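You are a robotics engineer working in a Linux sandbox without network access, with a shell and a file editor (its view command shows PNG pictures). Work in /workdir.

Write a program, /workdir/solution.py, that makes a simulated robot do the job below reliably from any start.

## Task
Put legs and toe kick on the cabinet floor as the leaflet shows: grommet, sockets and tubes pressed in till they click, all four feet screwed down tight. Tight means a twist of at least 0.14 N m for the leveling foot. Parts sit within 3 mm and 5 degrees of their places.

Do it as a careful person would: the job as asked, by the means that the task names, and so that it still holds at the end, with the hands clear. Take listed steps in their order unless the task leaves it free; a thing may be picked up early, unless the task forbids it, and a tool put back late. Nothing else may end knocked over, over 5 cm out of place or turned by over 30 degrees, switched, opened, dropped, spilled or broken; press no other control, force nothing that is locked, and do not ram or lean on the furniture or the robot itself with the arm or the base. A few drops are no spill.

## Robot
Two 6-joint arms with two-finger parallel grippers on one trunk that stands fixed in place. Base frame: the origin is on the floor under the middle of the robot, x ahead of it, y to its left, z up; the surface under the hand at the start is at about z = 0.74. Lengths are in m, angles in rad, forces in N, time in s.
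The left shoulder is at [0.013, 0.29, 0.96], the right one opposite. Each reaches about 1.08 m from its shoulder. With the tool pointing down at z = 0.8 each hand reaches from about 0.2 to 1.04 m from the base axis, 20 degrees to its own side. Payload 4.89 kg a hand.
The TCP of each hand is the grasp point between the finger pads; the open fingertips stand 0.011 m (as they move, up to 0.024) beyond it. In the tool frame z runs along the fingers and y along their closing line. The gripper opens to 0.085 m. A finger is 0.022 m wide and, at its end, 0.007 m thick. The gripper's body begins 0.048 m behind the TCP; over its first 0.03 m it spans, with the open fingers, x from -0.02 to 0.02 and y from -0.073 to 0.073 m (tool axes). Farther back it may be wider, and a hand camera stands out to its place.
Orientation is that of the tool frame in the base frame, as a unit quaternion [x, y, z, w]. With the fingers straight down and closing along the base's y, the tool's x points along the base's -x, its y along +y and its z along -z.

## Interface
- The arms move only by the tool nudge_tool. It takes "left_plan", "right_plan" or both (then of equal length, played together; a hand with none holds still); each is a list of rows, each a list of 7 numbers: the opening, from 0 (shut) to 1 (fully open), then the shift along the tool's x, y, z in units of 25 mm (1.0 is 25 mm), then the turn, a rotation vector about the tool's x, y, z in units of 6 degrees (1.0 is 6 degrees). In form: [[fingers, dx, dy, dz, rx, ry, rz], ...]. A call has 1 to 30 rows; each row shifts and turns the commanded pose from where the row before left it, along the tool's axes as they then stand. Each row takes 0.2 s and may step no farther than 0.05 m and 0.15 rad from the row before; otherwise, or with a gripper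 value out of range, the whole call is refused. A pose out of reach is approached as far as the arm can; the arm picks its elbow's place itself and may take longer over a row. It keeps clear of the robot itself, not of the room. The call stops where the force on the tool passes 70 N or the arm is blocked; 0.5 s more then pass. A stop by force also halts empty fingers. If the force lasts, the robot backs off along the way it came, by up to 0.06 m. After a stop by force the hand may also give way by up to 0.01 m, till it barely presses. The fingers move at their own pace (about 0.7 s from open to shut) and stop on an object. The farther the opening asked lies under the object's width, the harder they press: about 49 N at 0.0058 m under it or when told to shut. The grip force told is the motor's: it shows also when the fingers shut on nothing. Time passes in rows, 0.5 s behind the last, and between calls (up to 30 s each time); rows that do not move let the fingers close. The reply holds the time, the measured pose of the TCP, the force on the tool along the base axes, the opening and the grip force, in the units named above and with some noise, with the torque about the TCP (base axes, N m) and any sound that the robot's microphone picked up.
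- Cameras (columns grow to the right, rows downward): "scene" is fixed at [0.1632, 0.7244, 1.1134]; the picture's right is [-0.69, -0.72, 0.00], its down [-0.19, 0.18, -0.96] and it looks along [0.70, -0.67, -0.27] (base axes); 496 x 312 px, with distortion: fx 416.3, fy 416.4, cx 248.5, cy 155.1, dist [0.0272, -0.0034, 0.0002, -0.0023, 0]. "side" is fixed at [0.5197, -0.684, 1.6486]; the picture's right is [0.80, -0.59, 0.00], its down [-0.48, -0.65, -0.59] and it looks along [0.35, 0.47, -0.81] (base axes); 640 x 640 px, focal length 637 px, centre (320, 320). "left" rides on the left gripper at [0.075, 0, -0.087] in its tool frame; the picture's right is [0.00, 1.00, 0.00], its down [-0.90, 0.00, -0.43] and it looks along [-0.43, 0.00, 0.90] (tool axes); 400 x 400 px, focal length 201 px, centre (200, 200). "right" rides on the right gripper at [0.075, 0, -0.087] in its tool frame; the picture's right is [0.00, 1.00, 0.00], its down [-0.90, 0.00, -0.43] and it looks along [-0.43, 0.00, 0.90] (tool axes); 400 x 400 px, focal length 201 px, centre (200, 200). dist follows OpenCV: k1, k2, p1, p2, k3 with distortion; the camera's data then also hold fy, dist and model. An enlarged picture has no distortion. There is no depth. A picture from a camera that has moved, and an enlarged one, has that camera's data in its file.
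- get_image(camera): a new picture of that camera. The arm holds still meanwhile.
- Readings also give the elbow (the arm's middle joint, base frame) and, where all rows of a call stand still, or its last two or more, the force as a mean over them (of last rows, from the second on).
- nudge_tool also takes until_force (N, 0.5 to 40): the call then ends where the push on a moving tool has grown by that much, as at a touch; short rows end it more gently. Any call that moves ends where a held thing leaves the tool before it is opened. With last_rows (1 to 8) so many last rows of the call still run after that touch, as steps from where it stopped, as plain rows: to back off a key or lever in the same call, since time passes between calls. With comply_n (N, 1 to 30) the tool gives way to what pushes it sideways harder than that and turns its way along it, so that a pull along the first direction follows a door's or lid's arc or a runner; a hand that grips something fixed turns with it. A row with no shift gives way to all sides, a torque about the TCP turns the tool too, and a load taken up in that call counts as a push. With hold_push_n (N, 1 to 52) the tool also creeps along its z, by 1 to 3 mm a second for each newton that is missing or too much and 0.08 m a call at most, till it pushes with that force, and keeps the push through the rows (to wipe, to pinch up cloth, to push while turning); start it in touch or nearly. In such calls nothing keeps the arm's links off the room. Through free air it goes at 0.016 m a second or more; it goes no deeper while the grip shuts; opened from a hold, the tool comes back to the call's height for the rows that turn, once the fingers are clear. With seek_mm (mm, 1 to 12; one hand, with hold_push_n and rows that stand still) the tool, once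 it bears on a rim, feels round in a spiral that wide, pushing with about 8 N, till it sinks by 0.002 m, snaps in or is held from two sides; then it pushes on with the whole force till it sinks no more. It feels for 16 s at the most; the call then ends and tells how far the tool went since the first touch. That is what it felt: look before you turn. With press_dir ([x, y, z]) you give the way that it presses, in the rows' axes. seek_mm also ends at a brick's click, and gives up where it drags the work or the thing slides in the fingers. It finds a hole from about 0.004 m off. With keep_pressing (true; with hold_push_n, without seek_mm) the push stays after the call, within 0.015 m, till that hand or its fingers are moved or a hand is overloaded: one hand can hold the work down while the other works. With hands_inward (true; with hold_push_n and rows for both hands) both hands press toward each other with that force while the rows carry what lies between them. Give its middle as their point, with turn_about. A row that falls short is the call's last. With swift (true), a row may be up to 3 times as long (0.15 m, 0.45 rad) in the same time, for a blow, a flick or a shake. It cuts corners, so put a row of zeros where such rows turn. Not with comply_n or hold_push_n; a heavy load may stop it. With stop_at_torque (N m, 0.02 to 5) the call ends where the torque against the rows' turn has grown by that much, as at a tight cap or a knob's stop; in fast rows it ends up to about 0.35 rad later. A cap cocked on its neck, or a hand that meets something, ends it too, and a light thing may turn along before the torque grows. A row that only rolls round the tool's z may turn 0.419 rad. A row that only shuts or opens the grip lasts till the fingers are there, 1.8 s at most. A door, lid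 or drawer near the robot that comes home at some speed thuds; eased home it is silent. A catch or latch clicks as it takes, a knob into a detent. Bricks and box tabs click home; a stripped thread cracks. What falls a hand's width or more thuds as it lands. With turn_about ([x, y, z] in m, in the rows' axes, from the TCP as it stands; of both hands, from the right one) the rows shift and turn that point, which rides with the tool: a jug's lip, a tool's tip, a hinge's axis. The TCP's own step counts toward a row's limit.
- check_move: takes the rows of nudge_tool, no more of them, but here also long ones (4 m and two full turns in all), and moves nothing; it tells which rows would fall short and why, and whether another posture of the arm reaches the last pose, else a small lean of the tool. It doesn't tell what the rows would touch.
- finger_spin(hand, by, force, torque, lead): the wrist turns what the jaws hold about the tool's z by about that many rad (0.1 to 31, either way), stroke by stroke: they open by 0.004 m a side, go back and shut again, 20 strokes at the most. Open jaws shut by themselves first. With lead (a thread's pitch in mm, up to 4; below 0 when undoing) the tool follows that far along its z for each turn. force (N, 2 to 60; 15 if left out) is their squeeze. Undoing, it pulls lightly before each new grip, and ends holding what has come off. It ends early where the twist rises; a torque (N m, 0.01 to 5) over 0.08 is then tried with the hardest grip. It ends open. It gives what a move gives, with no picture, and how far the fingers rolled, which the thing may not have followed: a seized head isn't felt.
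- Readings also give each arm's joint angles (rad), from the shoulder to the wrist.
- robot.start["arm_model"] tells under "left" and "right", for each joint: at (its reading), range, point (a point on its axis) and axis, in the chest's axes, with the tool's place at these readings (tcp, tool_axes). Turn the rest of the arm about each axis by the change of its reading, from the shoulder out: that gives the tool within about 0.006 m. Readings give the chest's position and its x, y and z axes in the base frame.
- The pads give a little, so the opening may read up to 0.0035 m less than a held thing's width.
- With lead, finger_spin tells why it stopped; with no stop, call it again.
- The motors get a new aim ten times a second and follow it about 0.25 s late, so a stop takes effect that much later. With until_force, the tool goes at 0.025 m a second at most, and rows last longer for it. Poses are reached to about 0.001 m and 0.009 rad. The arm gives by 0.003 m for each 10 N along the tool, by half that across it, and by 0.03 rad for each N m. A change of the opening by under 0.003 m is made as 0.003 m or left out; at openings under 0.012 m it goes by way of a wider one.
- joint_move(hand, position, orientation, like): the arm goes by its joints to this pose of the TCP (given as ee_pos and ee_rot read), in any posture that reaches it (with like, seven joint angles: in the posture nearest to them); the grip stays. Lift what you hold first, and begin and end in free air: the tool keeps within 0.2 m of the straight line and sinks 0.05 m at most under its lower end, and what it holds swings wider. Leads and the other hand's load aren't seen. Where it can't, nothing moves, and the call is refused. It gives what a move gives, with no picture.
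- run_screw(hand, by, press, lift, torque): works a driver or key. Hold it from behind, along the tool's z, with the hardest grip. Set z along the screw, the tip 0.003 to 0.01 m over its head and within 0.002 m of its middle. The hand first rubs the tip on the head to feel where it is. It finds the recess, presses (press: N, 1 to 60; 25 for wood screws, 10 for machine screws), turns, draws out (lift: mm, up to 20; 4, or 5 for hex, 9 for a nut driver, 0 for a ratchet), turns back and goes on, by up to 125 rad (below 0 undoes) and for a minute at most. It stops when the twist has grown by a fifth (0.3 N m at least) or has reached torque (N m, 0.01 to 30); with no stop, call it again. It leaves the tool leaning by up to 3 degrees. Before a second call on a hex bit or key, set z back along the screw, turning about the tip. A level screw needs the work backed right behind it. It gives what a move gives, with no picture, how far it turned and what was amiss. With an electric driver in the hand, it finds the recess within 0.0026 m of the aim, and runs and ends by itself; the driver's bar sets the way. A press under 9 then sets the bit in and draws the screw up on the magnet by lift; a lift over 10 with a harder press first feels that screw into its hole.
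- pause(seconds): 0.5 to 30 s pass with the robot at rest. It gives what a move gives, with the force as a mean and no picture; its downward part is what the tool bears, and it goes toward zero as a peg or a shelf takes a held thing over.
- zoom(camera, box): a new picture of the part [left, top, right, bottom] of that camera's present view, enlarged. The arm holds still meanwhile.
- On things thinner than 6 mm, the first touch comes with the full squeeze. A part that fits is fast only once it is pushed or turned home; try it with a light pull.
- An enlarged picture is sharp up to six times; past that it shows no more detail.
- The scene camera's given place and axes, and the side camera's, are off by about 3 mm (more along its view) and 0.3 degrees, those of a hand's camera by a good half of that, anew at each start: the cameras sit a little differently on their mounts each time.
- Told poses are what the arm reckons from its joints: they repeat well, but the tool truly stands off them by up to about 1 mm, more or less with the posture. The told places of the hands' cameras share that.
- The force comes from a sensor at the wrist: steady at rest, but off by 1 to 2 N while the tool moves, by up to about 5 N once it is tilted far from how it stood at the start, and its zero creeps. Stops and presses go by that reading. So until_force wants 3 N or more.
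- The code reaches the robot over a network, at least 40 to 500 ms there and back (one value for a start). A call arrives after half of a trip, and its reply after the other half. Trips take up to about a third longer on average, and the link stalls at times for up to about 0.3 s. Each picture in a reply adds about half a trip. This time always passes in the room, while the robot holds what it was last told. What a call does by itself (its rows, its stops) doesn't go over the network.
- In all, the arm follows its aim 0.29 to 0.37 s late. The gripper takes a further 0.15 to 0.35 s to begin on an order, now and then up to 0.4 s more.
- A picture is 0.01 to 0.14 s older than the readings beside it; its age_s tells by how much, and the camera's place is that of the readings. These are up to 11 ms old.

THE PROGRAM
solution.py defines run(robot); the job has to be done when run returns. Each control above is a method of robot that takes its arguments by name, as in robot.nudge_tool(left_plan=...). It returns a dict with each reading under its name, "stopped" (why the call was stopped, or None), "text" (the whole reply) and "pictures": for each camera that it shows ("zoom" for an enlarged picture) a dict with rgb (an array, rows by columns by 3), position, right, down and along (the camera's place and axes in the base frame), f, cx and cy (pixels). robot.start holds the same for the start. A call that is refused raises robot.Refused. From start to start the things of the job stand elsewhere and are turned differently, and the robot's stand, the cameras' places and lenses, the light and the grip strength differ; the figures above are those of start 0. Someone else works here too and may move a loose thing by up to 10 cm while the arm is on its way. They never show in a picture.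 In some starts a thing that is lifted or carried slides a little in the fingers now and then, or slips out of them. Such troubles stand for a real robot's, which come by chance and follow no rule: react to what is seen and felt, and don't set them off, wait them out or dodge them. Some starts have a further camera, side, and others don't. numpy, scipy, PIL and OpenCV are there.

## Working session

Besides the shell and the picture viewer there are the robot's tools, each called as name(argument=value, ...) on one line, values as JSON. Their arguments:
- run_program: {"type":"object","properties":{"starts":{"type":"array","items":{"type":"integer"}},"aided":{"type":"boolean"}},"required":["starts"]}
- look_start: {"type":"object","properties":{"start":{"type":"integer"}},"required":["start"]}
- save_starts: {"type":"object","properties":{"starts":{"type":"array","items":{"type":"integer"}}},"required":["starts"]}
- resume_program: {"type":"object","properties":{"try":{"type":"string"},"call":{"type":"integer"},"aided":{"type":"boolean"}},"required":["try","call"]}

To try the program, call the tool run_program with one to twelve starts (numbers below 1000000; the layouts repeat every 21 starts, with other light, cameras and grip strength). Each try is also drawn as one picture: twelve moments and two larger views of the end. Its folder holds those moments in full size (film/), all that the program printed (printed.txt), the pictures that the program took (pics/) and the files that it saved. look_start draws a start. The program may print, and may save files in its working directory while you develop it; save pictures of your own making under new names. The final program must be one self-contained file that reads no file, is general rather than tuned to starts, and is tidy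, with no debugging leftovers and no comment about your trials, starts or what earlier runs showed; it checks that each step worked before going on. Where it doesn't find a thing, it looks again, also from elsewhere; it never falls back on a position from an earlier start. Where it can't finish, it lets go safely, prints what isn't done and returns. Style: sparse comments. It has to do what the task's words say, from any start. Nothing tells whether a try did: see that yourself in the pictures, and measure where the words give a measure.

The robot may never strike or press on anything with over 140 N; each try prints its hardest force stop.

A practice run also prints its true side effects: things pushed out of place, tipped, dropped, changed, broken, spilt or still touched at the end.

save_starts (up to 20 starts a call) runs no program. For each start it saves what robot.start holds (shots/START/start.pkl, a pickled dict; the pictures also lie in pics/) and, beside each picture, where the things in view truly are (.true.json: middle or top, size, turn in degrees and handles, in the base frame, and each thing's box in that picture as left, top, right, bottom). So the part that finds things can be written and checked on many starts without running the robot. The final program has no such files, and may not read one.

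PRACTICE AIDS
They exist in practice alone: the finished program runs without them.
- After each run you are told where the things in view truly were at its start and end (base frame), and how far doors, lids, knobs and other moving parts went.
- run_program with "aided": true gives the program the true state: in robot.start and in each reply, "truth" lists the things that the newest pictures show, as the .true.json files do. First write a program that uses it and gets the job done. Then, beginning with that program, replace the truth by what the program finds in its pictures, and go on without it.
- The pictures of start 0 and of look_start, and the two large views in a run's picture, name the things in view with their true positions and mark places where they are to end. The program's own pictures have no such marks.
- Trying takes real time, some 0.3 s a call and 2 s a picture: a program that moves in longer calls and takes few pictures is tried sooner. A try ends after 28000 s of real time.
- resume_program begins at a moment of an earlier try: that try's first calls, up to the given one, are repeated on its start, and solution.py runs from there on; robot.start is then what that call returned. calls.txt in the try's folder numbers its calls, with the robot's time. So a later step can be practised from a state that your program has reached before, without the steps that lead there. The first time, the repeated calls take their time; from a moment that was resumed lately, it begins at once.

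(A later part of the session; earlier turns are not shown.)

```bash
cd /workdir && cat src/c_view.py src/d_panel.py src/e_find.py
```

```text
# ---------------------------------------------------------------- seeing

def sample(image, uv):
    flat = np.float32(uv).reshape(-1, uv.shape[-2], 2)
    values = cv2.remap(image, flat, None, cv2.INTER_LINEAR, borderMode=cv2.BORDER_REPLICATE)
    return values.reshape(uv.shape[:-1] + image.shape[2:])


def ramp(values, zero, one):
    return np.clip((values - zero) / (one - zero), 0, 1).astype(np.float32)


class View:
    """One picture of a hand camera."""

    def __init__(self, picture, tcp, opening, correction):
        axes = np.column_stack([picture["right"], picture["down"], picture["along"]])
        self.tool = pose(tcp, turn(rotvec(axes)) @ CAMERA_MOUNT[:3, :3].T)
        self.f, self.centre = picture["f"], np.array([picture["cx"], picture["cy"]]) - 0.5
        self.correct(correction)
        self.rgb = np.float32(picture["rgb"])
        soft = cv2.GaussianBlur(self.rgb, (0, 0), 0.7) + 4
        self.light, self.tint = np.log(soft.mean(axis=2)), np.log(soft[..., 2] / soft[..., 0])
        self.free = np.zeros(self.light.shape, np.float32)
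        self.free[2:-2, 2:-2] = 1
        for block in hand_blocks(opening):
            self.blank(self.free, carry(self.tool, block), 3)
        self.slopes = {}

    def correct(self, correction):
        self.T = self.tool @ CAMERA_MOUNT @ correction
        self.eye = self.T[:3, 3]

    def project(self, points):
        p = (points - self.eye) @ self.T[:3, :3]
        return self.centre + self.f * p[..., :2] / np.maximum(p[..., 2:], 0.005)

    def on_level(self, uv, z):
        rays = np.concatenate([(uv - self.centre) / self.f, np.ones(uv.shape[:-1] + (1,))], axis=-1) @ self.T[:3, :3].T
        return self.eye + rays * (z - self.eye[2]) / np.minimum(rays[..., 2:], -0.05)

    def blank(self, image, points, rim=1):
        hull = cv2.convexHull(np.clip(self.project(points), -3000, 3000).round().astype(np.int32))
        cv2.fillConvexPoly(image, hull, 0)
        cv2.polylines(image, [hull], True, 0, rim)

    def shown(self, points):
        return float(sample(self.free, self.project(points)).mean())

    def slope(self, blur):
        """Gradients of brightness and tint, scaled so that a step reads as its height."""
        if blur not in self.slopes:
            layers = []
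            for image, sigma in ((self.rgb.mean(axis=2), blur), (self.tint, np.hypot(blur, 1))):
                soft = cv2.GaussianBlur(image, (0, 0), sigma) * (2.5 * np.hypot(sigma, 0.7))
                layers += np.gradient(soft)[::-1]
            self.slopes[blur] = np.dstack(layers).astype(np.float32)
        return self.slopes[blur]


class Outline:
    """The edges of a shape that a view shows, scored against the picture for small moves of the shape."""

    def __init__(self, shape, T, view):
        self.view = view
        eye = carry(inverse(T), view.eye)
        points, tangents, tones = shape.edges(eye)
        sight = unit(eye - points)
        across = unit(np.cross(sight, tangents))
        march = np.r_[-0.06:-0.01:0.003, -0.01:0.012:0.001, 0.012:0.09:0.003]
        hits = [shape.inside((points + s * across)[:, None] + march[:, None] * sight[:, None]) for s in (-5e-4, 5e-4)]
        hidden = np.logical_and(*[h[:, march > 0.0025].any(axis=1) for h in hits])
        outward = hits[0].any(axis=1).astype(int) - hits[1].any(axis=1)
        across[outward < 0] *= -1
        self.points, self.outer, self.tones = carry(T, points[~hidden]), outward[~hidden] != 0, tones[~hidden]
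        self.normals = unit(view.project(carry(T, (points + 1e-3 * across)[~hidden])) - view.project(self.points))
        self.scale = view.f / ((carry(T, shape.middle) - view.eye) @ view.T[:3, 2])
        self.seen = sample(view.free, view.project(self.points)) > 0.99

    def moved(self, moves, which):
        return self.view.project(self.points[which] @ moves[:, :3, :3].transpose(0, 2, 1) + moves[:, None, :3, 3])

    def strengths(self, moves, blur):
        g, n = sample(self.view.slope(blur), self.moved(moves, self.seen)), self.normals[self.seen]
        step, tint = (g[..., :2] * n).sum(axis=-1), (g[..., 2:] * n).sum(axis=-1)
        outer, tones = self.outer[self.seen], self.tones[self.seen]
        step = np.where(outer & (tones < 0), np.maximum(step, 0), np.abs(step))
        step = np.where(outer & (tones >= 0), 0.4 * step + 200 * np.maximum(-tint, 0), step)
        return np.log1p(step / 15) * np.where(outer, 1, 0.7)

    def contrasts(self, moves, image):
        """How much more of the image there is just inside the silhouette than just outside it."""
        which = self.seen & self.outer
        if which.sum() < 12:
            return np.zeros((len(moves), 1))
        uv, step = self.moved(moves, which), self.normals[which] * max(1.5, 0.003 * self.scale)
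        inner = 0.6 * sample(image, uv - step) + 0.4 * sample(image, uv - 2 * step)
        return inner - sample(image, uv + step)


def small_moves(pivot, shifts, turns, counts):
    """A grid of rigid moves; shifts and turns are vectors that give each freedom's reach."""
    grid = corners(*[np.linspace(-1, 1, count) for count in counts])
    R = Rotation.from_rotvec(grid[:, len(shifts):] @ np.reshape(turns, (-1, 3))).as_matrix()
    moves = np.tile(np.eye(4), (len(grid), 1, 1))
    moves[:, :3, :3], moves[:, :3, 3] = R, pivot - R @ pivot + grid[:, :len(shifts)] @ np.array(shifts)
    return moves


def fit(shape, T, view, shifts, turns=(), finest=0.0001):
    """Moves a shape onto the picture's edges. Gives its pose and the mean strength of its edges there."""
    shifts, turns = np.array(shifts, float), np.array(turns, float)
    while True:
        outline = Outline(shape, T, view)
        if outline.seen.sum() < 15:
            return T, 0.0
        step = norm(shifts[0]) / 4
        moves = small_moves(carry(T, shape.middle), shifts, turns, [9] * (len(shifts) + len(turns)))
        scores = outline.strengths(moves, max(0.7, round(0.6 * step * outline.scale))).mean(axis=1)
        T = moves[scores.argmax()] @ T
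        if step <= finest:
            return T, float(scores.max())
        shifts, turns = shifts * 0.4, turns * 0.4


def peaks(score, least, apart):
    found = np.argwhere((score > least) & (score == ndimage.maximum_filter(score, apart)))
    return found[np.argsort(-score[tuple(found.T)])]


def bench_grid(z, cell=0.002):
    return corners(np.arange(0.45, 1.3, cell), np.arange(-0.8, 0.8, cell), [z]).reshape(-1, round(1.6 / cell), 3)


def disc_mean(image, inner, outer):
    r = np.hypot(*np.mgrid[-outer:outer + 1, -outer:outer + 1])
    kernel = np.float32((r >= inner) & (r <= outer))
    return cv2.filter2D(image, -1, kernel / kernel.sum())


def find_panel(view):
    """The panel's frame, from its five holes and its blue tape: on the centre hole, x away from the front."""
    grid = bench_grid(TABLE + PANEL_THICKNESS)
    uv = view.project(grid)
    light = sample(view.light, uv)
    darkness = (disc_mean(light, 12, 15) - disc_mean(light, 0, 7)) * (disc_mean(sample(view.free, uv), 0, 8) > 0.9)
    spots = peaks(darkness, 0.2, 15)[:40]
    spots = grid[tuple(spots.T)]
    best, panel = 0, None
    for centre, corner in itertools.permutations(spots, 2):
        if abs(norm(corner - centre) - norm(HOLES[1])) > 0.006:
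            continue
        for hole in HOLES[1:]:
            T = pose(centre, turn(Z * (np.arctan2(*(corner - centre)[1::-1]) - np.arctan2(hole[1], hole[0]))))
            misses = np.linalg.norm(carry(T, HOLES)[:, None] - spots, axis=2).min(axis=1)
            tape, bare = [sample(view.tint, view.project(carry(T, corners([x], np.linspace(-0.04, 0.04, 9), [0])))).mean()
                          for x in (-0.116, -0.07)]
            score = ramp(misses, 0.014, 0.004).sum()
            if tape - bare > 0.4 and score > max(best, 3.4):
                best, panel = score, T
    return panel


def hole_sightings(view, panel):
    """Which holes a view shows whole, and where."""
    for hole, shape in zip(HOLES, HOLE_SHAPES):
        T = panel @ pose(hole)
        if view.shown(carry(T, circle(Z * 0, shape.radius + 0.006, 16)[0])) > 0.99:
            T, score = fit(shape, T, view, [0.008 * X, 0.008 * Y])
            if score > 0.8:
                yield hole, view.project(T[:3, 3])


def calibrate(views, panel):
    """Solves for the camera's true seat on its mount and the panel's place together."""
    sightings = [(view, *s) for view in views for s in hole_sightings(view, panel)]
    if len(sightings) < 12:
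        raise Trouble("too few holes were seen to calibrate the camera")

    def unpack(v):
        return pose(v[:3], turn(v[3:6])), pose(panel[:3, 3] + v[6:9], turn(v[9:]) @ panel[:3, :3])

    def residuals(v):
        correction, T = unpack(v)
        for view in views:
            view.correct(correction)
        misses = [(view.project(carry(T, hole)) - uv) / 0.3 for view, hole, uv in sightings]
        return np.r_[np.ravel(misses), v / [0.002, 0.002, 0.003, 0.004, 0.004, 0.004, 1, 1, 0.0007, 0.002, 0.002, 1]]

    solved = least_squares(residuals, np.zeros(12), loss="soft_l1", f_scale=2, x_scale=0.001)
    if np.median(np.abs(residuals(solved.x))) > 2.5:
        raise Trouble("the pictures of the panel disagree")
    calibrate.debug = (len(sightings), solved.fun[:-12].std()*0.3)
    return unpack(solved.x)


def over_panel(panel, points, margin=0.0):
    return np.all(np.abs(carry(inverse(panel), points) - PANEL_MIDDLE)[..., :2] < PANEL_HALF[:2] + margin, axis=-1)


def paints(view, panel):
    """Maps of how well each pixel matches dark (-1), grey (0) and white (1) plastic, judged against the wood."""
    uv = corners(np.arange(5, 400, 6), np.arange(5, 400, 6))
    ground = view.on_level(uv, TABLE)
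    usable = (sample(view.free, uv) > 0.99) & over_panel(panel, ground, [0.1, 0.45])
    on_panel = over_panel(panel, ground)[usable]
    tint = view.tint - np.median(sample(view.tint, uv)[usable] + 0.18 * on_panel)
    light = view.light - np.median(sample(view.light, uv)[usable] - 0.12 * on_panel)
    plain = ramp(tint, 0.07, 0.17) * ramp(tint, 0.75, 0.55)
    return {-1: np.maximum(plain * ramp(light, -0.22, -0.5), ramp(light, -0.85, -1.2)),
            0: plain * ramp(light, -1.2, -0.9) * ramp(light, 0.55, 0.3),
            1: plain * ramp(light, -0.2, 0.05)}


def resting(shape, rest, where, yaw):
    """A turned part lying in one of its rests, its middle over a point of the ground."""
    tilt = shape.rests[rest]
    T = pose(where, turn(Z * yaw) @ turn(Y * tilt))
    return shifted(T, -(T[:3, :3] @ shape.middle) * [1, 1, 0] - Z * (shape.hull @ T[2, :3]).min())


def upright(T):
    return abs(T[2, 2]) > 0.97


def spot_round(shape, rest, where, view, paint):
    """The best fit of a turned part near a point, as (merit, pose)."""
    tries = []
    for yaw in [0] if upright(resting(shape, rest, where, 0)) else np.arange(8) * np.pi / 4:
        T = resting(shape, rest, where, yaw)
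        turns = [] if upright(T) else [0.35 * Z]
        moves = small_moves(where, [0.021 * X, 0.021 * Y], turns, [11, 11, 5][:2 + len(turns)])
        scores = Outline(shape, T, view).contrasts(moves, paint).mean(axis=1)
        tries.append((scores.max(), moves[scores.argmax()] @ T))
    score, T = max(tries, key=lambda t: t[0])
    if score < 0.35:
        return 0, T
    starts = [T] if upright(T) else [T, turned_about(T, carry(T, shape.middle), np.pi * Z)]
    fits = [fit(shape, T, view, [0.006 * X, 0.006 * Y], [] if upright(T) else [0.16 * Z], 0.00025) for T in starts]
    return max(((merit(shape, T, view, paint, strength), T) for T, strength in fits), key=lambda t: t[0])


def merit(shape, T, view, paint, strength):
    """How well a fitted part explains the picture: its colour all round, its edges, and an open or shut end."""
    outline = Outline(shape, T, view)
    contrasts = outline.contrasts(np.eye(4)[None], paint)
    if outline.seen.mean() < 0.6 or contrasts.mean() < 0.4:
        return 0
    score = (contrasts.mean() + np.percentile(contrasts, 25)) / 2 + strength
    facing = unit(view.eye - T[:3, 3]) @ T[:3, 2]
    if shape.tone < 0 and abs(facing) > 0.5:
        height = shape.height * (facing > 0)
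        rim, core = [sample(view.light, view.project(carry(T, circle(Z * height, r, 24)[0])))
                     for r in (0.0185 if facing > 0 else 0.014, 0.011 if facing > 0 else 0.007)]
        hollow = ramp(np.median(np.abs(rim - core)), 0.05, 0.25)
        score -= abs(hollow - (not shape.inside(Z * abs(height - 0.003))))
    return score


def find_rounds(view, panel, screens, wanted, tumbled):
    """The turned parts in a view, as (shape, pose). wanted tells which points of the bench to search."""
    paint = paints(view, panel)
    grid = bench_grid(TABLE + 0.02)
    uv = view.project(grid)
    open_view = view.free.copy()
    for points in screens:
        view.blank(open_view, points, 5)
    seen = sample(open_view, uv) * (np.linalg.norm(grid - view.eye, axis=2) < 0.55)
    plastic = sample(np.maximum.reduce(list(paint.values())), uv) * seen
    blobs = cv2.GaussianBlur(plastic, (0, 0), 7) - 0.8 * disc_mean(plastic, 25, 30)
    found = []
    for i, j in peaks(blobs * seen, 0.22, 13)[:25]:
        where = grid[i, j] * [1, 1, 0] + Z * (panel[2, 3] if over_panel(panel, grid[i, j]) else TABLE)
        if not wanted(where):
            continue
        for shape in (GROMMET, SOCKET, TUBE, FOOT):
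            if sample(paint[shape.tone], uv[i - min(i, 8):i + 9, j - min(j, 8):j + 9]).mean() > 0.2:
                for rest in range(len(shape.rests) if tumbled else 1):
                    score, T = spot_round(shape, rest, where, view, paint[shape.tone])
                    found.append((score - 0.04 * (rest > 0), shape, T))
    find_rounds.debug = found
    kept = []
    for score, shape, T in sorted(found, key=lambda f: -f[0]):
        if score > 1.15 and not any(overlap(shape, T, *other[:2]) for other in kept):
            kept.append((shape, T, score))
    return kept


def overlap(shape, T, other, U):
    core = [carry(frame, np.linspace(0.25, 0.75, 5)[:, None] * 2 * s.middle) for s, frame in ((shape, T), (other, U))]
    return np.linalg.norm(core[0][:, None] - core[1], axis=2).min() < 0.024


def find_kick(view, panel):
    """The toe kick standing in its rest, from its dark rings and white top edge, as (merit, pose)."""
    paint = paints(view, panel)
    grid = bench_grid(TABLE + KICK.rest_height + KICK.ring_high)
    light = sample(view.light, view.project(grid))
    rings = peaks(disc_mean(light, 0, 5) + disc_mean(light, 14, 16) - 2 * disc_mean(light, 8, 10), 0.4, 15)[:12]
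    if not len(rings):
        return 0, None
    frames = np.array([pose(grid[i, j], turn(Z * yaw)) @ pose(-ring - Z * KICK.ring_high)
                       for i, j in rings for ring in KICK.rings for yaw in np.arange(0, 360, 2) * DEG])

    def mean(image, points):
        uv = view.project(points @ frames[:, :3, :3].transpose(0, 2, 1) + frames[:, None, :3, 3])
        free = sample(view.free, uv)
        return (sample(image, uv) * free).sum(axis=1) / np.maximum(free.sum(axis=1), 0.7 * len(points))

    def band(radius):
        return np.vstack([circle(ring + Z * KICK.ring_high, radius, 12)[0] for ring in KICK.rings])

    dark = ramp(view.light - ndimage.grey_closing(view.light, 15), -0.15, -0.5)
    scores = (mean(paint[1], corners(np.linspace(-0.15, 0.15, 15), (-0.004, 0.004), [KICK.height]))
              + mean(dark, band(0.019)) - mean(dark, band(0.005)))
    if scores.max() < 1.3:
        return 0, None
    T, strength = fit(KICK, frames[scores.argmax()], view, [0.006 * X, 0.006 * Y], [0.04 * Z], 0.0002)
    return scores.max() + strength, T


def find_leaflet(views, panel):
    """The frame of the leaflet's lower edge: x away from the panel, y along the edge."""
    grid = bench_grid(TABLE, 0.004)
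    whites, weights = 0, 1e-6
    for view in views:
        uv = view.project(grid)
        weight = sample(view.free, uv) / np.linalg.norm(grid - view.eye, axis=2) ** 2
        paint = paints(view, panel)
        whites, weights = whites + weight * sample(np.maximum(paint[0], paint[1]), uv), weights + weight
    white = np.float32(whites / weights)
    offsets = corners(np.arange(-60, 61), np.arange(-60, 61), [0]).reshape(121, 121, 3) * 0.004
    behind = over_panel(panel, grid - 0.23 * panel[:3, 0], [0, 0.1])
    tries = []
    for yaw in np.arange(-45, 46, 1.5) * DEG:
        x, y, _ = np.moveaxis(offsets @ turn(Z * yaw), -1, 0)
        kernel = np.float32(np.sign(x) * ramp(np.abs(x), 0.012, 0.008) * (np.abs(y) < LEAFLET_HALF[1]))
        score = cv2.filter2D(white, -1, kernel * 2 / np.abs(kernel).sum()) * behind
        tries.append((score.max(), pose(grid.reshape(-1, 3)[score.argmax()], turn(Z * yaw))))
    return max(tries, key=lambda t: t[0])
```

```bash
cd /workdir && cat src/f_plan.py devwrap.py dv.py mk.sh
```

```text
# ---------------------------------------------------------------- planning

HOVER = 0.05
Grasp = namedtuple("Grasp", "tool opening cost")
Stance = namedtuple("Stance", "cost tool")
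Move = namedtuple("Move", "cost arm thing grasp pick put goal final")


class Thing:
    def __init__(self, shape, T, seen_from=0.0):
        self.shape, self.T, self.seen_from = shape, T, seen_from
        self.fitted, self.sightings, self.last_view = False, 1, None

    @property
    def middle(self):
        return carry(self.T, self.shape.middle)

    @property
    def blocks(self):
        return [(self.T @ T, half, radius) for T, half, radius in self.shape.blocks]

    @property
    def screens(self):
        """Groups of points whose hulls hide what lies behind the thing."""
        return [carry(T, corners(*zip(-half - [r, r, 0], half + [r, r, 0]))) for T, half, r in self.blocks]


class Solids:
    """Blocks over a level floor, for asking how much room is left."""

    def __init__(self, blocks, floor):
        self.frames = np.array([inverse(T) for T, _, _ in blocks])
        self.halves, self.radii = np.array([b[1] for b in blocks])[:, None], np.array([b[2] for b in blocks])[:, None]
        self.floor = floor

    def distances(self, points):
        local = points @ self.frames[:, :3, :3].transpose(0, 2, 1) + self.frames[:, None, :3, 3]
        x, y, z = np.moveaxis(np.abs(local) - self.halves, -1, 0)
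        across = np.where((x > 0) & (y > 0), np.hypot(x, y), np.maximum(x, y)) - self.radii
        return np.where((across > 0) & (z > 0), np.hypot(across, z), np.maximum(across, z)).min(axis=0)

    def room(self, arm, T, opening, load=None):
        """The least gap that the arm leaves at a pose; below 0 if it collides or can't reach."""
        q = arm.kin.solve(T)
        if q is None:
            return -1.0
        (hand, hand_radii), (links, link_radii) = hand_balls(opening), arm.kin.balls(q)
        points, radii = np.vstack([carry(T, hand), links]), np.r_[hand_radii, link_radii]
        if load is not None:
            points, radii = np.vstack([points, carry(T, load)]), np.r_[radii, np.zeros(len(load))]
        if (points[:, 2] - radii * np.where(radii > 0.02, 1.2, 1)).min() < self.floor:
            return -1.0
        return (self.distances(points) - radii).min()


def lean_of(T):
    return np.arccos(np.clip(-T[2, 2], -1, 1))


def backed(T, rise=HOVER):
    """The tool drawn back along its own axis."""
    return shifted(T, T[:3, 2] * rise / T[2, 2])


@functools.cache
def grasps(shape, final):
    """Ways to hold a part, as the tool's pose in the part's frame, leant about the closing line."""
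    found = []

    def add(lean, at, depth, cost=0.0):
        for R, (spare, tight) in itertools.product([aimed(0, a) for a in {lean, -lean}], ((0.02, 0), (0.01, 1.2))):
            tcp = Z * at + (depth - fingertip(shape.width)) * R[:, 2]
            found.append(Grasp(pose(tcp, R), round(shape.width + spare, 4), cost + tight))

    lowest = 0.004 if shape is GROMMET and not final else shape.lowest
    for lean in np.array([0, 10, 20, 28, 36, 45, 54, 70, 90, 110, 125, 135, 144]) * DEG:
        sin, cos = np.sin(lean), np.cos(lean)
        if final and lean > shape.steepest:
            break
        if shape is TUBE and lean > 30 * DEG:
            add(lean, shape.grip_at, (0.0128 - 0.011 * abs(cos)) / sin)
            if not final:
                add(lean, shape.grip_at + 0.02 * cos, (0.006 - 0.011 * abs(cos)) / sin, cost=1.5)
        elif cos > 0.5 and (depth := (shape.grip_at - lowest - 0.011 * sin) / cos) > 0.0025:
            add(lean, shape.grip_at, min(depth, 0.018))
    return found


def stances(arm, shape, T, grasp, solids, rise):
    """The tool poses from which the arm can take or leave a part at T, best first."""
    spins = [0, 180] if shape is KICK else range(0, 360, 10) if upright(T) else [0, 7, 14, -7, -14, 180, 187, 194, 173, 166]
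    tools = [T @ pose(Z * 0, turn(Z * spin * DEG)) @ grasp.tool for spin in spins]
    found = []
    for tool in tools:
        q = arm.kin.solve(tool) if lean_of(tool) < 56 * DEG else None
        if q is None or arm.kin.solve(shifted(tool, Z * rise)) is None:
            continue
        room = solids.room(arm, tool, grasp.opening)
        for other in (backed(tool, 0.02), backed(tool), shifted(tool, Z * 0.02), shifted(tool, Z * rise)):
            room = min(room, solids.room(arm, other, grasp.opening)) if room > 0.003 else room
        if room > 0.003:
            strain = ramp(q[2], 0.6, 0.2) + ramp(abs(q[5]), 2.2, 3) / 2 + abs(q[5]) / 20 + abs(q[4] - np.pi / 2) / 4
            found.append(Stance(3 * ramp(room, 0.015, 0.003) ** 2 + strain + lean_of(tool) + abs(tool[2, 1]), tool))
    return sorted(found, key=lambda stance: stance.cost)


class Bench:
    """What stands on the bench, and the moves that can be made among it."""

    def __init__(self, panel, arms):
        self.panel, self.arms = panel, arms
        self.things, self.fixtures, self.screens = [], [], []
        self.known_ground = list(carry(panel, corners((-0.15, 0.13), (-0.18, 0.18), [0])))

    def add_leaflet(self, edge):
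        sheet = edge @ pose(Z * 0, turn(Y * LEAFLET_LEAN)) @ pose(Z * LEAFLET_HALF[2])
        half = LEAFLET_HALF + 0.015 * Y
        self.fixtures.append((sheet, half, 0))
        self.screens.append(np.vstack([carry(sheet, corners(*zip(-half, half))),
                                       carry(edge, corners([0.2], (-half[1], half[1]), [0]))]))

    def seat(self, shape, hole):
        if shape is KICK:
            return self.panel @ pose((HOLES[3, 0] - KICK.rings[0, 1]) * X, turn(-Z * np.pi / 2))
        return pose(carry(self.panel, HOLES[hole] + Z * shape.seat))

    def loose(self, shape):
        return [thing for thing in self.things if thing.shape is shape and not thing.fitted]

    def ground(self, point):
        return self.panel[2, 3] if over_panel(self.panel, point) else TABLE

    def solids(self, floor, *without):
        blocks = self.fixtures + [b for thing in self.things if thing not in without for b in thing.blocks]
        if floor != self.panel[2, 3]:
            jig = [self.panel @ pose(PANEL_MIDDLE + corner - 0.001 * Z) for corner in corners((-0.107, 0.107), (-0.147, 0.147), [0])]
            blocks += [(self.panel @ pose(PANEL_MIDDLE), PANEL_HALF, 0)] + [(T, (0.036, 0.036, 0.008), 0) for T in jig]
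        return Solids(blocks, floor)

    def route(self, arm, goal, thing=None):
        """A path of tool poses to the goal, raised only as far as the things in the way need."""
        load = None if thing is None else carry(arm.hold, thing.shape.hull)
        opening = arm.opening if thing is None else thing.shape.width
        solids = self.solids(TABLE + 0.01, thing)
        margin = min(0.016, *[solids.room(arm, T, opening, load) - 0.002 for T in (arm.aim, goal)])
        low = min(arm.aim[2, 3], goal[2, 3])
        for inward, rise in itertools.product((0, 0.1), (0, 0.015, 0.03, 0.05, 0.075, 0.1, 0.13, 0.17, 0.22)):
            stops = [arm.kin.within_reach(shifted(T, Z * max(0, low + rise - T[2, 3]) - X * inward)) for T in (arm.aim, goal)]
            if any(T is None for T in stops):
                continue
            joints = [arm.kin.solve(T) for T in (arm.aim, *stops, goal)]
            if any(q is None for q in joints):
                break
            legs = [[arm.kin.forward(q) for q in np.linspace(a, b, 2 + int(norm(b - a) / 0.025))]
                    for a, b in zip(joints, joints[1:]) if norm(b - a) > 1e-3]
            if all(solids.room(arm, T, opening, load) >= margin for leg in legs for T in leg):
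                return [T for leg in legs for T in thinned(leg)] + [goal]
        raise Trouble(f"no clear way for the {arm.side} arm")

    def staging(self, thing, goal):
        """Poses in which a part could be put down for a new grasp, nearest to its way first."""
        shape, solids = thing.shape, self.solids(TABLE, thing)
        outline = cv2.convexHull(np.float32(self.known_ground)[:, :2].copy())
        spots = [p for p in corners(np.arange(0.55, 1.1, 0.03), np.arange(-0.6, 0.6, 0.03), [TABLE])
                 if cv2.pointPolygonTest(outline, tuple(p[:2]), False) > 0 and not over_panel(self.panel, p, 0.03)]
        spots = [p for p in spots if solids.distances(p[None] + 0.015 * Z)[0] > shape.radius + 0.03]
        solids = self.solids(self.panel[2, 3], thing)
        on_panel = carry(self.panel, [(0, 0.07, 0), (0, -0.07, 0), (0.07, 0, 0), (-0.07, 0, 0)])
        spots += [p for p in on_panel if solids.distances(p[None] + 0.015 * Z)[0] > shape.radius + 0.012]

        def detour(p):
            stretch = min(norm((p - arm.kin.base)[:2]) for arm in self.arms)
            return norm(p - thing.middle) + norm(p - goal[:3, 3]) + 3 * max(0, stretch - 0.72)

        kept = []
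        for p in sorted(spots, key=detour):
            if all(norm(p - other) > 0.055 for other in kept):
                kept.append(p)
        for p in kept[:14]:
            if shape is not TUBE:
                yield resting(shape, 0, p, 0)
            elif p[2] == TABLE:
                yield from (resting(shape, 0, p, yaw) for yaw in np.arange(0, 360, 30) * DEG)

    def options(self, thing, T, final, picking):
        """For each arm and grasp, a function that gives the best stance at T, or None."""
        solids = self.solids(self.ground(carry(T, thing.shape.middle)), thing)
        rise = HOVER if picking or not final else thing.shape.entry + 0.025

        @functools.cache
        def best(arm, index):
            return next(iter(stances(arm, thing.shape, T, grasps(thing.shape, final)[index], solids, rise)), None)

        return best

    def moves(self, thing, picks, puts, goal, final):
        for arm in self.arms:
            for index, grasp in enumerate(grasps(thing.shape, final)):
                pick = picks(arm, index)
                put = pick and puts(arm, index)
                if put:
                    yield Move(pick.cost + put.cost + grasp.cost, arm, thing, grasp, pick.tool, put.tool, goal, final)

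    def plan(self, things, goal):
        """The next move that brings one of the things to the goal, straight or by way of a new grasp."""
        def cheapest(moves):
            return min(moves, key=lambda move: move.cost, default=None)

        puts = {thing: self.options(thing, goal, True, False) for thing in things}
        direct = cheapest(move for thing in things
                          for move in self.moves(thing, self.options(thing, thing.T, True, True), puts[thing], goal, True))
        found = [direct] if direct else []
        for thing in things if direct is None or direct.cost > 6 else []:
            picks, count = self.options(thing, thing.T, False, True), 0
            if thing.shape is KICK or not any(self.moves(thing, picks, picks, goal, False)):
                continue
            for stage in self.staging(thing, goal):
                second = cheapest(self.moves(thing, self.options(thing, stage, True, True), puts[thing], goal, True))
                first = second and cheapest(self.moves(thing, picks, self.options(thing, stage, False, False), stage, False))
                if first:
                    found.append(first._replace(cost=first.cost + second.cost + 1.5))
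                    count += 1
                if count >= 6:
                    break
        return cheapest(found)

    def stroke(self, foot):
        """The best way to turn a foot: the arm, the tool's pose where a stroke begins, and the stroke's angle."""
        solids, best = self.solids(self.panel[2, 3], foot), (0, None)
        centre, sink = foot.T[:3, 3], THREAD_PITCH * (THREAD_TURNS + 0.5)
        for arm, grasp in itertools.product(self.arms, grasps(FOOT, True)):
            if grasp.cost:
                continue
            run, roll = [], None
            for spin in np.arange(0, -720, -10) * DEG:
                tool = turned_about(foot.T @ grasp.tool, centre, Z * spin)
                room = min(solids.room(arm, T, grasp.opening) for T in (tool, shifted(tool, -Z * sink), backed(tool, 0.03)))
                before, roll = roll, arm.kin.solve(tool)[5] if room > 0.004 else None
                if roll is None or before is None or abs(roll - before) > 1:
                    run = []
                run.append(tool)
                angle = min((len(run) - 1) // 3 * 30, 270) * DEG
                worth = np.sqrt(angle) * (1 - lean_of(tool) / 2)
                if worth > best[0] + 1e-6:
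                    best = worth, (arm, grasp, run[0], angle)
        return best[1]


def thinned(path):
    """Picks from a dense path as few poses as keep each row short enough."""
    kept = [path[0]]
    for T, following in zip(path[1:], path[2:]):
        shift, angle = gap(kept[-1], following)
        if shift > 0.042 or angle > 0.14:
            kept.append(T)
    return kept + [path[-1]]

# ======== development wrapper ========
import pickle, traceback, time
np.set_printoptions(precision=4, suppress=True, linewidth=200)
DEV = dict(log=[], f=None, job=None, depth=0, t=0)
NAMES = {'pipe grommet': GROMMET, 'leg socket': SOCKET, 'leg tube': TUBE, 'leveling foot': FOOT, 'toe kick board': KICK}
def dlog(*a):
    DEV['f'].write(f"[{DEV['t']:6.1f} #{DEV['n']}] " + '  ' * DEV['depth'] + ' '.join(str(x) for x in a) + '\n'); DEV['f'].flush()
def mm(v): return (np.asarray(v) * 1000).round(1)
class Spy:
    def __init__(s, r): s.r = r; s.start = r.start; s.Refused = r.Refused; DEV['n'] = 0
    def __getattr__(s, name):
        def call(**k):
            r = getattr(s.r, name)(**k); DEV['n'] += 1
            DEV['t'] = r.get('time_s', DEV['t'])
            if r.get('truth'): DEV['truth'] = r['truth']
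            if name == 'nudge_tool':
                h = 'left' if 'left_plan' in k else 'right'; rows = k[h + '_plan']
                extra = {x: y for x, y in k.items() if not x.endswith('_plan')}
                dlog('.', h[0], len(rows), f"o={rows[0][0]*85:.0f}", extra or '', r[h + '_ee_pos'], 'F', r[h + '_contact_force'], 'M', r[h + '_moment'], 'w', r[h + '_gripper_width'], r[h + '_grasp_force'], ('HEARD ' + str(r['heard'])) if 'heard' in r else '', (r['stopped'] or '')[:110])
            elif 'heard' in r: dlog('HEARD', r['heard'])
            if name == 'zoom': DEV['pic'] = r['pictures']['zoom']
            return r
        return call
def true_near(shape, p):
    T = [t for t in DEV.get('truth') or [] if NAMES.get(t['name']) is shape]
    if not T: return ''
    t = min(T, key=lambda t: norm(np.array(t['centre']) - p))
    return f"TRUE d={mm(np.array(t['centre']) - p)} yaw={t['yaw']} tilt={t['tilt']}"
def centre_of(shape, T): return carry(T, [0, 0.026, 0.0375] if shape is KICK else shape.middle)
def trace(cls, name, before=None, after=None):
    f = getattr(cls, name)
    def g(self, *a, **k):
        dlog(name.upper(), before(self, *a) if before else ''); DEV['depth'] += 1
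        try: r = f(self, *a, **k)
        except Exception as e:
            dlog('!!', type(e).__name__, e); raise
        finally: DEV['depth'] -= 1
        if after: dlog('=', name, after(self, r, *a))
        return r
    setattr(cls, name, g)
def show_things(job): return '\n' + '\n'.join(f"      {t.shape.name} {t.middle.round(4)} axis {t.T[:3,2].round(2)} n={t.sightings} {'fitted' if t.fitted else ''}" for t in job.bench.things)
def show_move(m): return 'None' if m is None else f"{m.arm.side} {m.thing.shape.name} at {m.thing.middle.round(3)} cost {m.cost:.1f} lean {lean_of(m.pick)/DEG:.0f}>{lean_of(m.put)/DEG:.0f} open {m.grasp.opening} to {m.goal[:3,3].round(4)} final={m.final}"
def show_hold(job, r, arm):
    view, T, close, a, moved, b = job.debug; sh = arm.load.shape; R = view.tool[:3, :3]
    d = lambda U: f"{mm(R.T @ (centre_of(sh, U) - centre_of(sh, T)))} {rotvec(U[:3,:3] @ T[:3,:3].T) @ R[:,1] / DEG:.1f}deg"
    return f"close {d(close)} {a:.2f} moved {d(moved)} {b:.2f} {true_near(sh, centre_of(sh, view.tool @ arm.hold))}"
_look = Arm.look
def look(self):
    v = _look(self); dlog('LOOK', len(DEV['log']))
    p = dict(DEV['pic']); p['rgb'] = cv2.imencode('.png', p['rgb'])[1]
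    DEV['log'].append(dict(cam=self.side, pic=p, read={k: x for k, x in self.reading.items() if k not in ('pictures', 'text', 'truth')}, truth=DEV.get('truth'), C=self.correction, n=DEV['n'],
                           load=self.load and self.load.shape.name, hold=self.hold, panel=DEV['job'].bench and DEV['job'].bench.panel,
                           things=[(t.shape.name, t.T, t.fitted) for t in DEV['job'].bench.things] if DEV['job'].bench else []))
    return v
Arm.look = look
trace(Job, 'survey', after=lambda j, r: f"panel {j.bench.panel[:3,3]} leaflet {j.bench.fixtures[0][0][:3,3]}" + show_things(j))
trace(Bench, 'plan', after=lambda b, m, *a: show_move(m))
trace(Job, 'confirm', after=lambda j, r, m: f"{'ok' if r is not None else 'REPLAN'} {m.thing.middle.round(4)} {true_near(m.thing.shape, centre_of(m.thing.shape, m.thing.T))}")
trace(Job, 'check_hold', after=show_hold)
trace(Job, 'lower_in', before=lambda j, a, put, e: f"put {put[:3,3].round(4)}", after=lambda j, r, a, put, e: f"{r[0]} off {mm(a.tool[:3,3]-put[:3,3])}")
trace(Job, 'insert', after=lambda j, r, m: f"clicked={m.arm.clicked}")
for n in ('pick_up', 'put_down', 'screw', 'search', 'recover', 'press_home', 'inspect'):
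    if hasattr(Job, n): trace(Job, n)
trace(Arm, 'press')
_init = Job.__init__
def init(self, robot): DEV['job'] = self; _init(self, robot)
Job.__init__ = init
_run = run
def run(robot):
    DEV['f'] = open('trace.txt', 'w')
    try: _run(Spy(robot))
    except Exception as e:
        dlog(traceback.format_exc()); print('CRASH', repr(e))
    print('left to do', len(DEV['job'].to_do))
    pickle.dump(dict(log=DEV['log'], model=robot.start['arm_model'], chest=robot.start['chest position']), open('log.pkl', 'wb'))
import glob,pickle,json
src=''.join(open(f).read() for f in sorted(glob.glob('/workdir/src/*.py')))
exec(compile(src,'solution','exec'))
np.set_printoptions(precision=4,suppress=True,linewidth=170)
def draw(view,items,k=2,gain=1.0,mask=True):
    im=np.clip(255*(view.rgb/255)**gain,0,255).astype(np.uint8)[:,:,::-1]
    im=cv2.resize(im,None,fx=k,fy=k,interpolation=cv2.INTER_CUBIC)
    if mask:
        cs,_=cv2.findContours(cv2.resize((view.free>0.5).astype(np.uint8),None,fx=k,fy=k,interpolation=cv2.INTER_NEAREST),cv2.RETR_LIST,cv2.CHAIN_APPROX_NONE); cv2.drawContours(im,cs,-1,(255,100,0),1)
    for it in items:
        shape,T=it[:2]
        o=Outline(shape,T,view)
        for p,ou in zip((view.project(o.points[o.seen])+0.5)*k-0.5,o.outer[o.seen]): cv2.circle(im,tuple((p*16).round().astype(int).tolist()),12,(0,0,255) if ou else (0,255,0),-1,cv2.LINE_AA,4)
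        if len(it)>2: cv2.putText(im,it[2],tuple(((view.project(T[:3,3]))*k+[-25,-12*k]).astype(int).tolist()),0,0.45,(255,0,255),1)
    return im
def grid(ims,cols,out='/workdir/view/a.png'):
    ims=list(ims)+[ims[0]*0]*(-len(ims)%cols)
    cv2.imwrite(out,np.vstack([np.hstack(ims[i:i+cols]) for i in range(0,len(ims),cols)]))

def mk(e,C=np.eye(4)): return View(e['pic'],e['read'][e['cam']+'_ee_pos'],e['read'][e['cam']+'_gripper_width'],C)
#!/bin/sh
cd /workdir; if [ "$1" = final ]; then cat src/*.py > solution.py; else cat src/*.py devwrap.py > solution.py; fi; python3 -c "import solution"; rm -rf __pycache__
```

```bash
cd /workdir && head -20 runs/010_start0/trace.txt | cut -c1-200; grep -v '\. [lr] ' runs/010_start0/trace.txt | grep -v LOOK | cut -c1-220 | tail -n +8 | head -150
```

```text
[   0.0 #0] SURVEY 
[   3.0 #1]   . l 11 o=85  [0.76, 0.4207, 1.0503] F [-0.2, -0.4, 0.1] M [0.05, -0.03, 0.01] w 0.0853 0.2  
[   4.1 #3]   LOOK 0
[   6.4 #4]   . l 6 o=85  [0.9198, 0.3605, 1.0202] F [-1.5, -0.5, 0.3] M [0.02, -0.18, 0.02] w 0.0853 0.1  
[   7.6 #6]   LOOK 1
[  10.0 #7]   . l 7 o=85  [0.7795, 0.2, 1.0499] F [0.1, 0.2, 0.1] M [-0.04, 0.04, 0.0] w 0.0853 0.0  
[  11.2 #9]   LOOK 2
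[  14.1 #10]   . l 8 o=85  [0.8222, -0.0349, 0.9542] F [0.0, 0.2, 0.2] M [-0.06, 0.03, 0.0] w 0.0853 0.1  
[  15.2 #12]   LOOK 3
[  17.3 #13]   . l 5 o=85  [0.7631, -0.0495, 0.9442] F [-2.4, -0.9, 0.1] M [0.13, -0.26, 0.04] w 0.0853 0.1  
[  18.4 #15]   LOOK 4
[  21.9 #16]   . l 12 o=85  [0.8249, -0.0267, 0.9542] F [0.5, -0.6, -0.3] M [0.09, 0.1, 0.02] w 0.0853 0.0  
[  23.0 #18]   LOOK 5
[  28.7 #19]   . l 23 o=85  [0.8041, -0.0522, 0.9552] F [0.4, -0.2, -0.2] M [0.01, 0.09, 0.0] w 0.0853 0.1  
[  29.8 #21]   LOOK 6
[  31.9 #22]   . l 5 o=85  [0.7249, -0.0818, 0.9298] F [0.0, -1.3, -1.7] M [0.22, -0.03, -0.01] w 0.0853 0.1  
[  33.0 #24]   LOOK 7
[  36.2 #25]   . l 11 o=85  [0.7464, -0.0645, 0.9369] F [-1.5, -0.5, -0.3] M [0.05, -0.21, -0.01] w 0.0853 0.0  
[  37.4 #27]   LOOK 8
[  43.5 #28]   . l 24 o=85  [0.5806, 0.5, 1.0298] F [0.0, -0.2, 0.1] M [0.03, 0.01, 0.0] w 0.0853 0.1  
      foot [0.6528 0.1032 0.758 ] axis [0. 0. 1.] n=3 
      tube [1.1867 0.6125 0.755 ] axis [-0.93 -0.37  0.  ] n=1 
      grommet [ 0.6938 -0.4707  0.751 ] axis [0. 0. 1.] n=2 
      tube [ 0.9098 -0.4562  0.755 ] axis [-0.84 -0.54  0.  ] n=3 
      tube [ 0.7166 -0.3556  0.755 ] axis [ 0.11 -0.99  0.  ] n=2 
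      tube [ 0.9117 -0.3174  0.755 ] axis [0.04 1.   0.  ] n=5 
      tube [ 1.0187 -0.5066  0.755 ] axis [-0.27  0.96  0.  ] n=2 
      socket [ 0.8006 -0.3161  0.7595] axis [0. 0. 1.] n=2 
      socket [ 0.8101 -0.4604  0.7595] axis [0. 0. 1.] n=3 
      socket [ 1.0608 -0.3851  0.7595] axis [0. 0. 1.] n=2 
      socket [ 0.6434 -0.2971  0.7595] axis [0. 0. 1.] n=2 
[  85.6 #56] PLAN 
[  85.6 #56] = plan right grommet at [ 0.694 -0.471  0.751] cost 0.0 lean 0>0 open 0.07 to [ 0.8349 -0.0496  0.7462] final=True
[  85.6 #56] PICK_UP 
[  96.3 #57]   CONFIRM 
[  97.4 #59]   = confirm ok [ 0.6943 -0.4707  0.751 ] TRUE d=[ 0.7 -0.3  0. ] yaw=176.0 tilt=0
[ 107.8 #64] INSERT 
[ 112.5 #65]   CHECK_HOLD 
[ 113.6 #67]   = check_hold close [-0.3 -0.   0.8] -0.5deg 1.45 moved [-0.3 -0.   0.9] -0.6deg 1.44 TRUE d=[-0.1  0.   0. ] yaw=-143.0 tilt=0
[ 113.6 #67]   LOWER_IN put [ 0.8349 -0.0496  0.7811]
[ 117.8 #70]   = lower_in True off [0.2 0.2 0.8]
[ 117.8 #70]   PRESS 
[ 126.2 #76] = insert clicked=True
[ 126.2 #76] PLAN 
[ 126.2 #76] = plan left socket at [ 0.643 -0.297  0.76 ] cost 0.4 lean 10>10 open 0.062 to [0.8997 0.0655 0.7462] final=True
[ 126.2 #76] PICK_UP 
[ 141.7 #78]   CONFIRM 
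[ 142.8 #80]   = confirm ok [ 0.6447 -0.2971  0.7595] TRUE d=[-0.7  0.1 -0.5] yaw=-22.0 tilt=0
[ 153.5 #85] INSERT 
[ 158.9 #86]   CHECK_HOLD 
[ 160.1 #88]   = check_hold close [-0.7 -0.   0.8] 0.8deg 0.90 moved [-1.4  0.   1.9] -0.7deg 0.93 TRUE d=[ 0.1 -0.3 -1. ] yaw=8.0 tilt=0
[ 160.1 #88]   LOWER_IN put [0.8977 0.0658 0.7895]
[ 164.4 #91]   = lower_in True off [ 0.6 -0.   2.4]
[ 164.4 #91]   PRESS 
[ 178.7 #101] = insert clicked=True
[ 178.7 #101] PLAN 
[ 178.7 #101] = plan right socket at [ 0.801 -0.316  0.76 ] cost 0.0 lean 0>0 open 0.062 to [ 0.9    -0.1645  0.7462] final=True
[ 178.7 #101] PICK_UP 
[ 190.5 #103]   CONFIRM 
[ 191.7 #105]   = confirm ok [ 0.8011 -0.3162  0.7595] TRUE d=[ 0.9 -0.8 -0.5] yaw=146.0 tilt=0
[ 202.2 #110] INSERT 
[ 204.5 #111]   CHECK_HOLD 
[ 205.6 #113]   = check_hold close [-0.8  0.   0.8] -0.5deg 0.93 moved [-1.6  0.   1.9] -0.8deg 0.96 TRUE d=[ 0.2 -0.4 -0.1] yaw=155.0 tilt=0
[ 205.6 #113]   LOWER_IN put [ 0.9    -0.1645  0.788 ]
[ 209.8 #116]   = lower_in True off [-0.2 -0.4  1.5]
[ 209.8 #116]   PRESS 
[ 221.9 #124] = insert clicked=True
[ 221.9 #124] PLAN 
[ 221.9 #124] = plan right socket at [ 0.811 -0.46   0.76 ] cost 0.0 lean 0>0 open 0.062 to [0.7697 0.0653 0.7462] final=True
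[ 221.9 #124] PICK_UP 
[ 227.9 #125]   CONFIRM 
[ 229.1 #127]   = confirm ok [ 0.8104 -0.4598  0.7595] TRUE d=[ 0.6 -0.2 -0.5] yaw=140.0 tilt=0
[ 238.8 #132] INSERT 
[ 243.4 #133]   CHECK_HOLD 
[ 244.5 #135]   = check_hold close [-0.7 -0.   0.8] -0.2deg 0.87 moved [-1.4 -0.   1.8] -0.5deg 0.88 TRUE d=[ 1.1 -0.5  0.2] yaw=179.0 tilt=0
[ 244.5 #135]   LOWER_IN put [0.7697 0.0653 0.788 ]
[ 248.7 #138]   = lower_in True off [-0.4 -0.6  1.4]
[ 248.7 #138]   PRESS 
[ 258.5 #145] = insert clicked=True
[ 258.5 #145] PLAN 
[ 258.5 #145] = plan right socket at [ 1.061 -0.385  0.76 ] cost 1.0 lean 28>28 open 0.062 to [ 0.77   -0.1647  0.7462] final=True
[ 258.5 #145] PICK_UP 
[ 264.4 #146]   CONFIRM 
[ 265.6 #148]   = confirm ok [ 1.0605 -0.3854  0.7595] TRUE d=[ 1.5 -0.6 -0.5] yaw=106.0 tilt=0
[ 276.1 #153] INSERT 
[ 280.2 #154]   CHECK_HOLD 
[ 281.3 #156]   = check_hold close [-0.6 -0.   0.8] 0.8deg 1.03 moved [-1.2  0.   2.3] 1.3deg 1.09 TRUE d=[-0.3 -0.1  0.8] yaw=116.0 tilt=1
[ 281.3 #156]   LOWER_IN put [ 0.7609 -0.1664  0.7917]
[ 285.6 #159]   = lower_in True off [ 1.  -0.1  0.7]
[ 285.6 #159]   PRESS 
[ 295.9 #166] = insert clicked=True
[ 295.9 #166] PLAN 
[ 295.9 #166] = plan right tube at [ 0.717 -0.355  0.755] cost 1.8 lean 54>36 open 0.05 to [0.8997 0.0655 0.7632] final=True
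[ 295.9 #166] PICK_UP 
[ 302.5 #167]   CONFIRM 
[ 303.6 #169]   = confirm ok [ 0.7171 -0.356   0.755 ] TRUE d=[-0.1  0.   0. ] yaw=-83.0 tilt=90
[ 315.3 #174] INSERT 
[ 321.2 #175]   CHECK_HOLD 
[ 322.3 #177]   = check_hold close [-0.8 -0.   0.8] -0.3deg 1.13 moved [-1.8  0.   3.9] 0.4deg 1.17 TRUE d=[1.  0.5 0.1] yaw=-160.0 tilt=0
[ 322.3 #177]   LOWER_IN put [0.89   0.0619 0.8214]
[ 329.1 #182]   = lower_in True off [0.2 0.3 1.4]
[ 329.1 #182]   PRESS 
[ 341.8 #191] = insert clicked=True
[ 341.8 #191] PLAN 
[ 341.8 #191] = plan right tube at [ 0.91  -0.456  0.755] cost 2.0 lean 45>45 open 0.05 to [ 0.9    -0.1645  0.7632] final=True
[ 341.8 #191] PICK_UP 
[ 349.7 #192]   CONFIRM 
[ 350.9 #194]   = confirm ok [ 0.9099 -0.4562  0.755 ] TRUE d=[1.1 0.2 0. ] yaw=-147.0 tilt=90
[ 361.7 #199] INSERT 
[ 368.3 #200]   CHECK_HOLD 
[ 369.5 #202]   = check_hold close [-0.5  0.   0.8] 0.1deg 1.14 moved [-1.6  0.   2.9] 2.0deg 1.18 TRUE d=[ 0.4 -0.3 -0. ] yaw=-170.0 tilt=0
[ 369.5 #202]   LOWER_IN put [ 0.8881 -0.1666  0.8193]
[ 376.3 #207]   = lower_in True off [-0.2  0.2  1.5]
[ 376.3 #207]   PRESS 
[ 386.4 #214] = insert clicked=True
[ 386.4 #214] PLAN 
[ 386.4 #214] = plan right tube at [ 1.018 -0.506  0.755] cost 2.3 lean 45>45 open 0.05 to [0.7697 0.0653 0.7632] final=True
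[ 386.4 #214] PICK_UP 
[ 393.4 #215]   CONFIRM 
[ 394.6 #217]   = confirm ok [ 1.0187 -0.5062  0.755 ] TRUE d=[ 0.3 -0.8  0. ] yaw=105.0 tilt=90
[ 405.0 #222] INSERT 
[ 411.4 #223]   CHECK_HOLD 
[ 412.6 #225]   = check_hold close [-0.8  0.  -0.4] -0.8deg 1.15 moved [-2.7  0.  -1.7] 5.1deg 1.29 TRUE d=[ 0.8  0.1 -2.8] yaw=-140.0 tilt=0
[ 412.6 #225]   LOWER_IN put [0.7579 0.0585 0.815 ]
[ 422.0 #233]   = lower_in False off [-0.4  1.  23.3]
[ 424.4 #235]   CHECK_HOLD 
[ 425.6 #237]   = check_hold close [ 0. -0.  0.] -0.1deg 1.23 moved [-0.4 -0.   2.5] -0.7deg 1.25 TRUE d=[ 1.3  0.6 -2.9] yaw=-139.0 tilt=6
[ 425.6 #237]   LOWER_IN put [0.7579 0.0585 0.815 ]
[ 434.9 #245]   = lower_in False off [ 0.2  0.2 23.5]
[ 437.7 #247]   CHECK_HOLD 
[ 438.8 #249]   = check_hold close [-0.3  0.   0.5] 0.5deg 1.25 moved [-0.1  0.   2.3] -0.3deg 1.28 TRUE d=[ 1.1  0.8 -2.5] yaw=-139.0 tilt=5
[ 438.8 #249]   LOWER_IN put [0.7604 0.0585 0.815 ]
[ 448.0 #257]   = lower_in False off [-0.5  0.1 23.8]
[ 450.9 #259]   CHECK_HOLD 
[ 452.0 #261]   = check_hold close [0. 0. 0.] -0.1deg 1.24 moved [-0.4 -0.   2.5] -0.7deg 1.27 TRUE d=[ 1.7  0.6 -3. ] yaw=-139.0 tilt=6
[ 452.0 #261]   LOWER_IN put [0.7592 0.0606 0.815 ]
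[ 461.4 #269]   = lower_in False off [-0.1 -0.1 24.2]
[ 464.3 #271]   CHECK_HOLD 
[ 465.4 #273]   = check_hold close [ 0.  0. -0.] -0.1deg 1.19 moved [-0.4 -0.   2.5] -0.7deg 1.22 TRUE d=[ 1.4  0.3 -2.8] yaw=-139.0 tilt=5
[ 465.4 #273]   LOWER_IN put [0.7567 0.0606 0.815 ]
[ 474.7 #281]   = lower_in False off [-0.3 -0.8 23.4]
[ 477.5 #283]   CHECK_HOLD 
[ 478.7 #285]   = check_hold close [-0.1 -0.   0.1] 0.1deg 1.24 moved [-0.4  0.   2.5] -0.7deg 1.27 TRUE d=[ 1.1  0.1 -2.1] yaw=-139.0 tilt=5
[ 478.7 #285]   LOWER_IN put [0.7554 0.0585 0.815 ]
[ 489.9 #293]   = lower_in False off [-0.7 -0.4 20.6]
[ 492.7 #295]   CHECK_HOLD 
[ 493.8 #297]   = check_hold close [ 0.8 -0.   0.8] -0.8deg 1.19 moved [ 0.9 -0.   2.7] -2.4deg 1.24 TRUE d=[ 0.7 -0.  -1.8] yaw=-136.0 tilt=6
[ 493.8 #297]   LOWER_IN put [0.7558 0.0558 0.818 ]
[ 502.9 #304]   = lower_in True off [0.3 0.4 3.5]
[ 502.9 #304]   PRESS 
[ 513.5 #311] = insert clicked=True
[ 513.5 #311] PLAN 
[ 513.5 #311] = plan right tube at [ 0.911 -0.317  0.755] cost 3.4 lean 0>0 open 0.05 to [ 0.7219 -0.322   0.755 ] final=False
[ 513.5 #311] PICK_UP 
[ 521.5 #312]   CONFIRM 
[ 522.7 #314]   = confirm ok [ 0.9116 -0.3171  0.755 ] TRUE d=[ 0.4 -0.9  0. ] yaw=87.0 tilt=90
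[ 532.9 #319] PUT_DOWN 
[ 535.7 #320]   CHECK_HOLD 
[ 536.9 #322]   = check_hold close [-0.4  0.   0.5] -0.8deg 1.08 moved [-0.7 -0.   0.9] -1.6deg 1.08 TRUE d=[ 0.3 -0.1  1.1] yaw=-19.0 tilt=90
[ 543.3 #326] PLAN 
[ 543.3 #326] = plan right tube at [ 0.76  -0.3    0.755] cost 1.8 lean 36>54 open 0.05 to [ 0.77   -0.1647  0.7632] final=True
[ 543.3 #326] PICK_UP 
[ 546.3 #327]   CONFIRM 
[ 547.4 #329]   = confirm ok [ 0.7611 -0.3016  0.755 ] TRUE d=[-0.1 -0.4  0. ] yaw=-60.0 tilt=90
[ 557.5 #334] INSERT 
[ 562.6 #335]   CHECK_HOLD 
[ 563.8 #337]   = check_hold close [-0.8  0.  -0.8] -0.7deg 0.99 moved [-1.5 -0.  -1.2] 3.2deg 1.15 TRUE d=[ 0.6 -0.2 -1.2] yaw=-159.0 tilt=0
[ 563.8 #337]   LOWER_IN put [ 0.7567 -0.1671  0.8142]
[ 573.1 #344]   = lower_in True off [-1.7 -0.5  2.8]
[ 573.1 #344]   PRESS 
```

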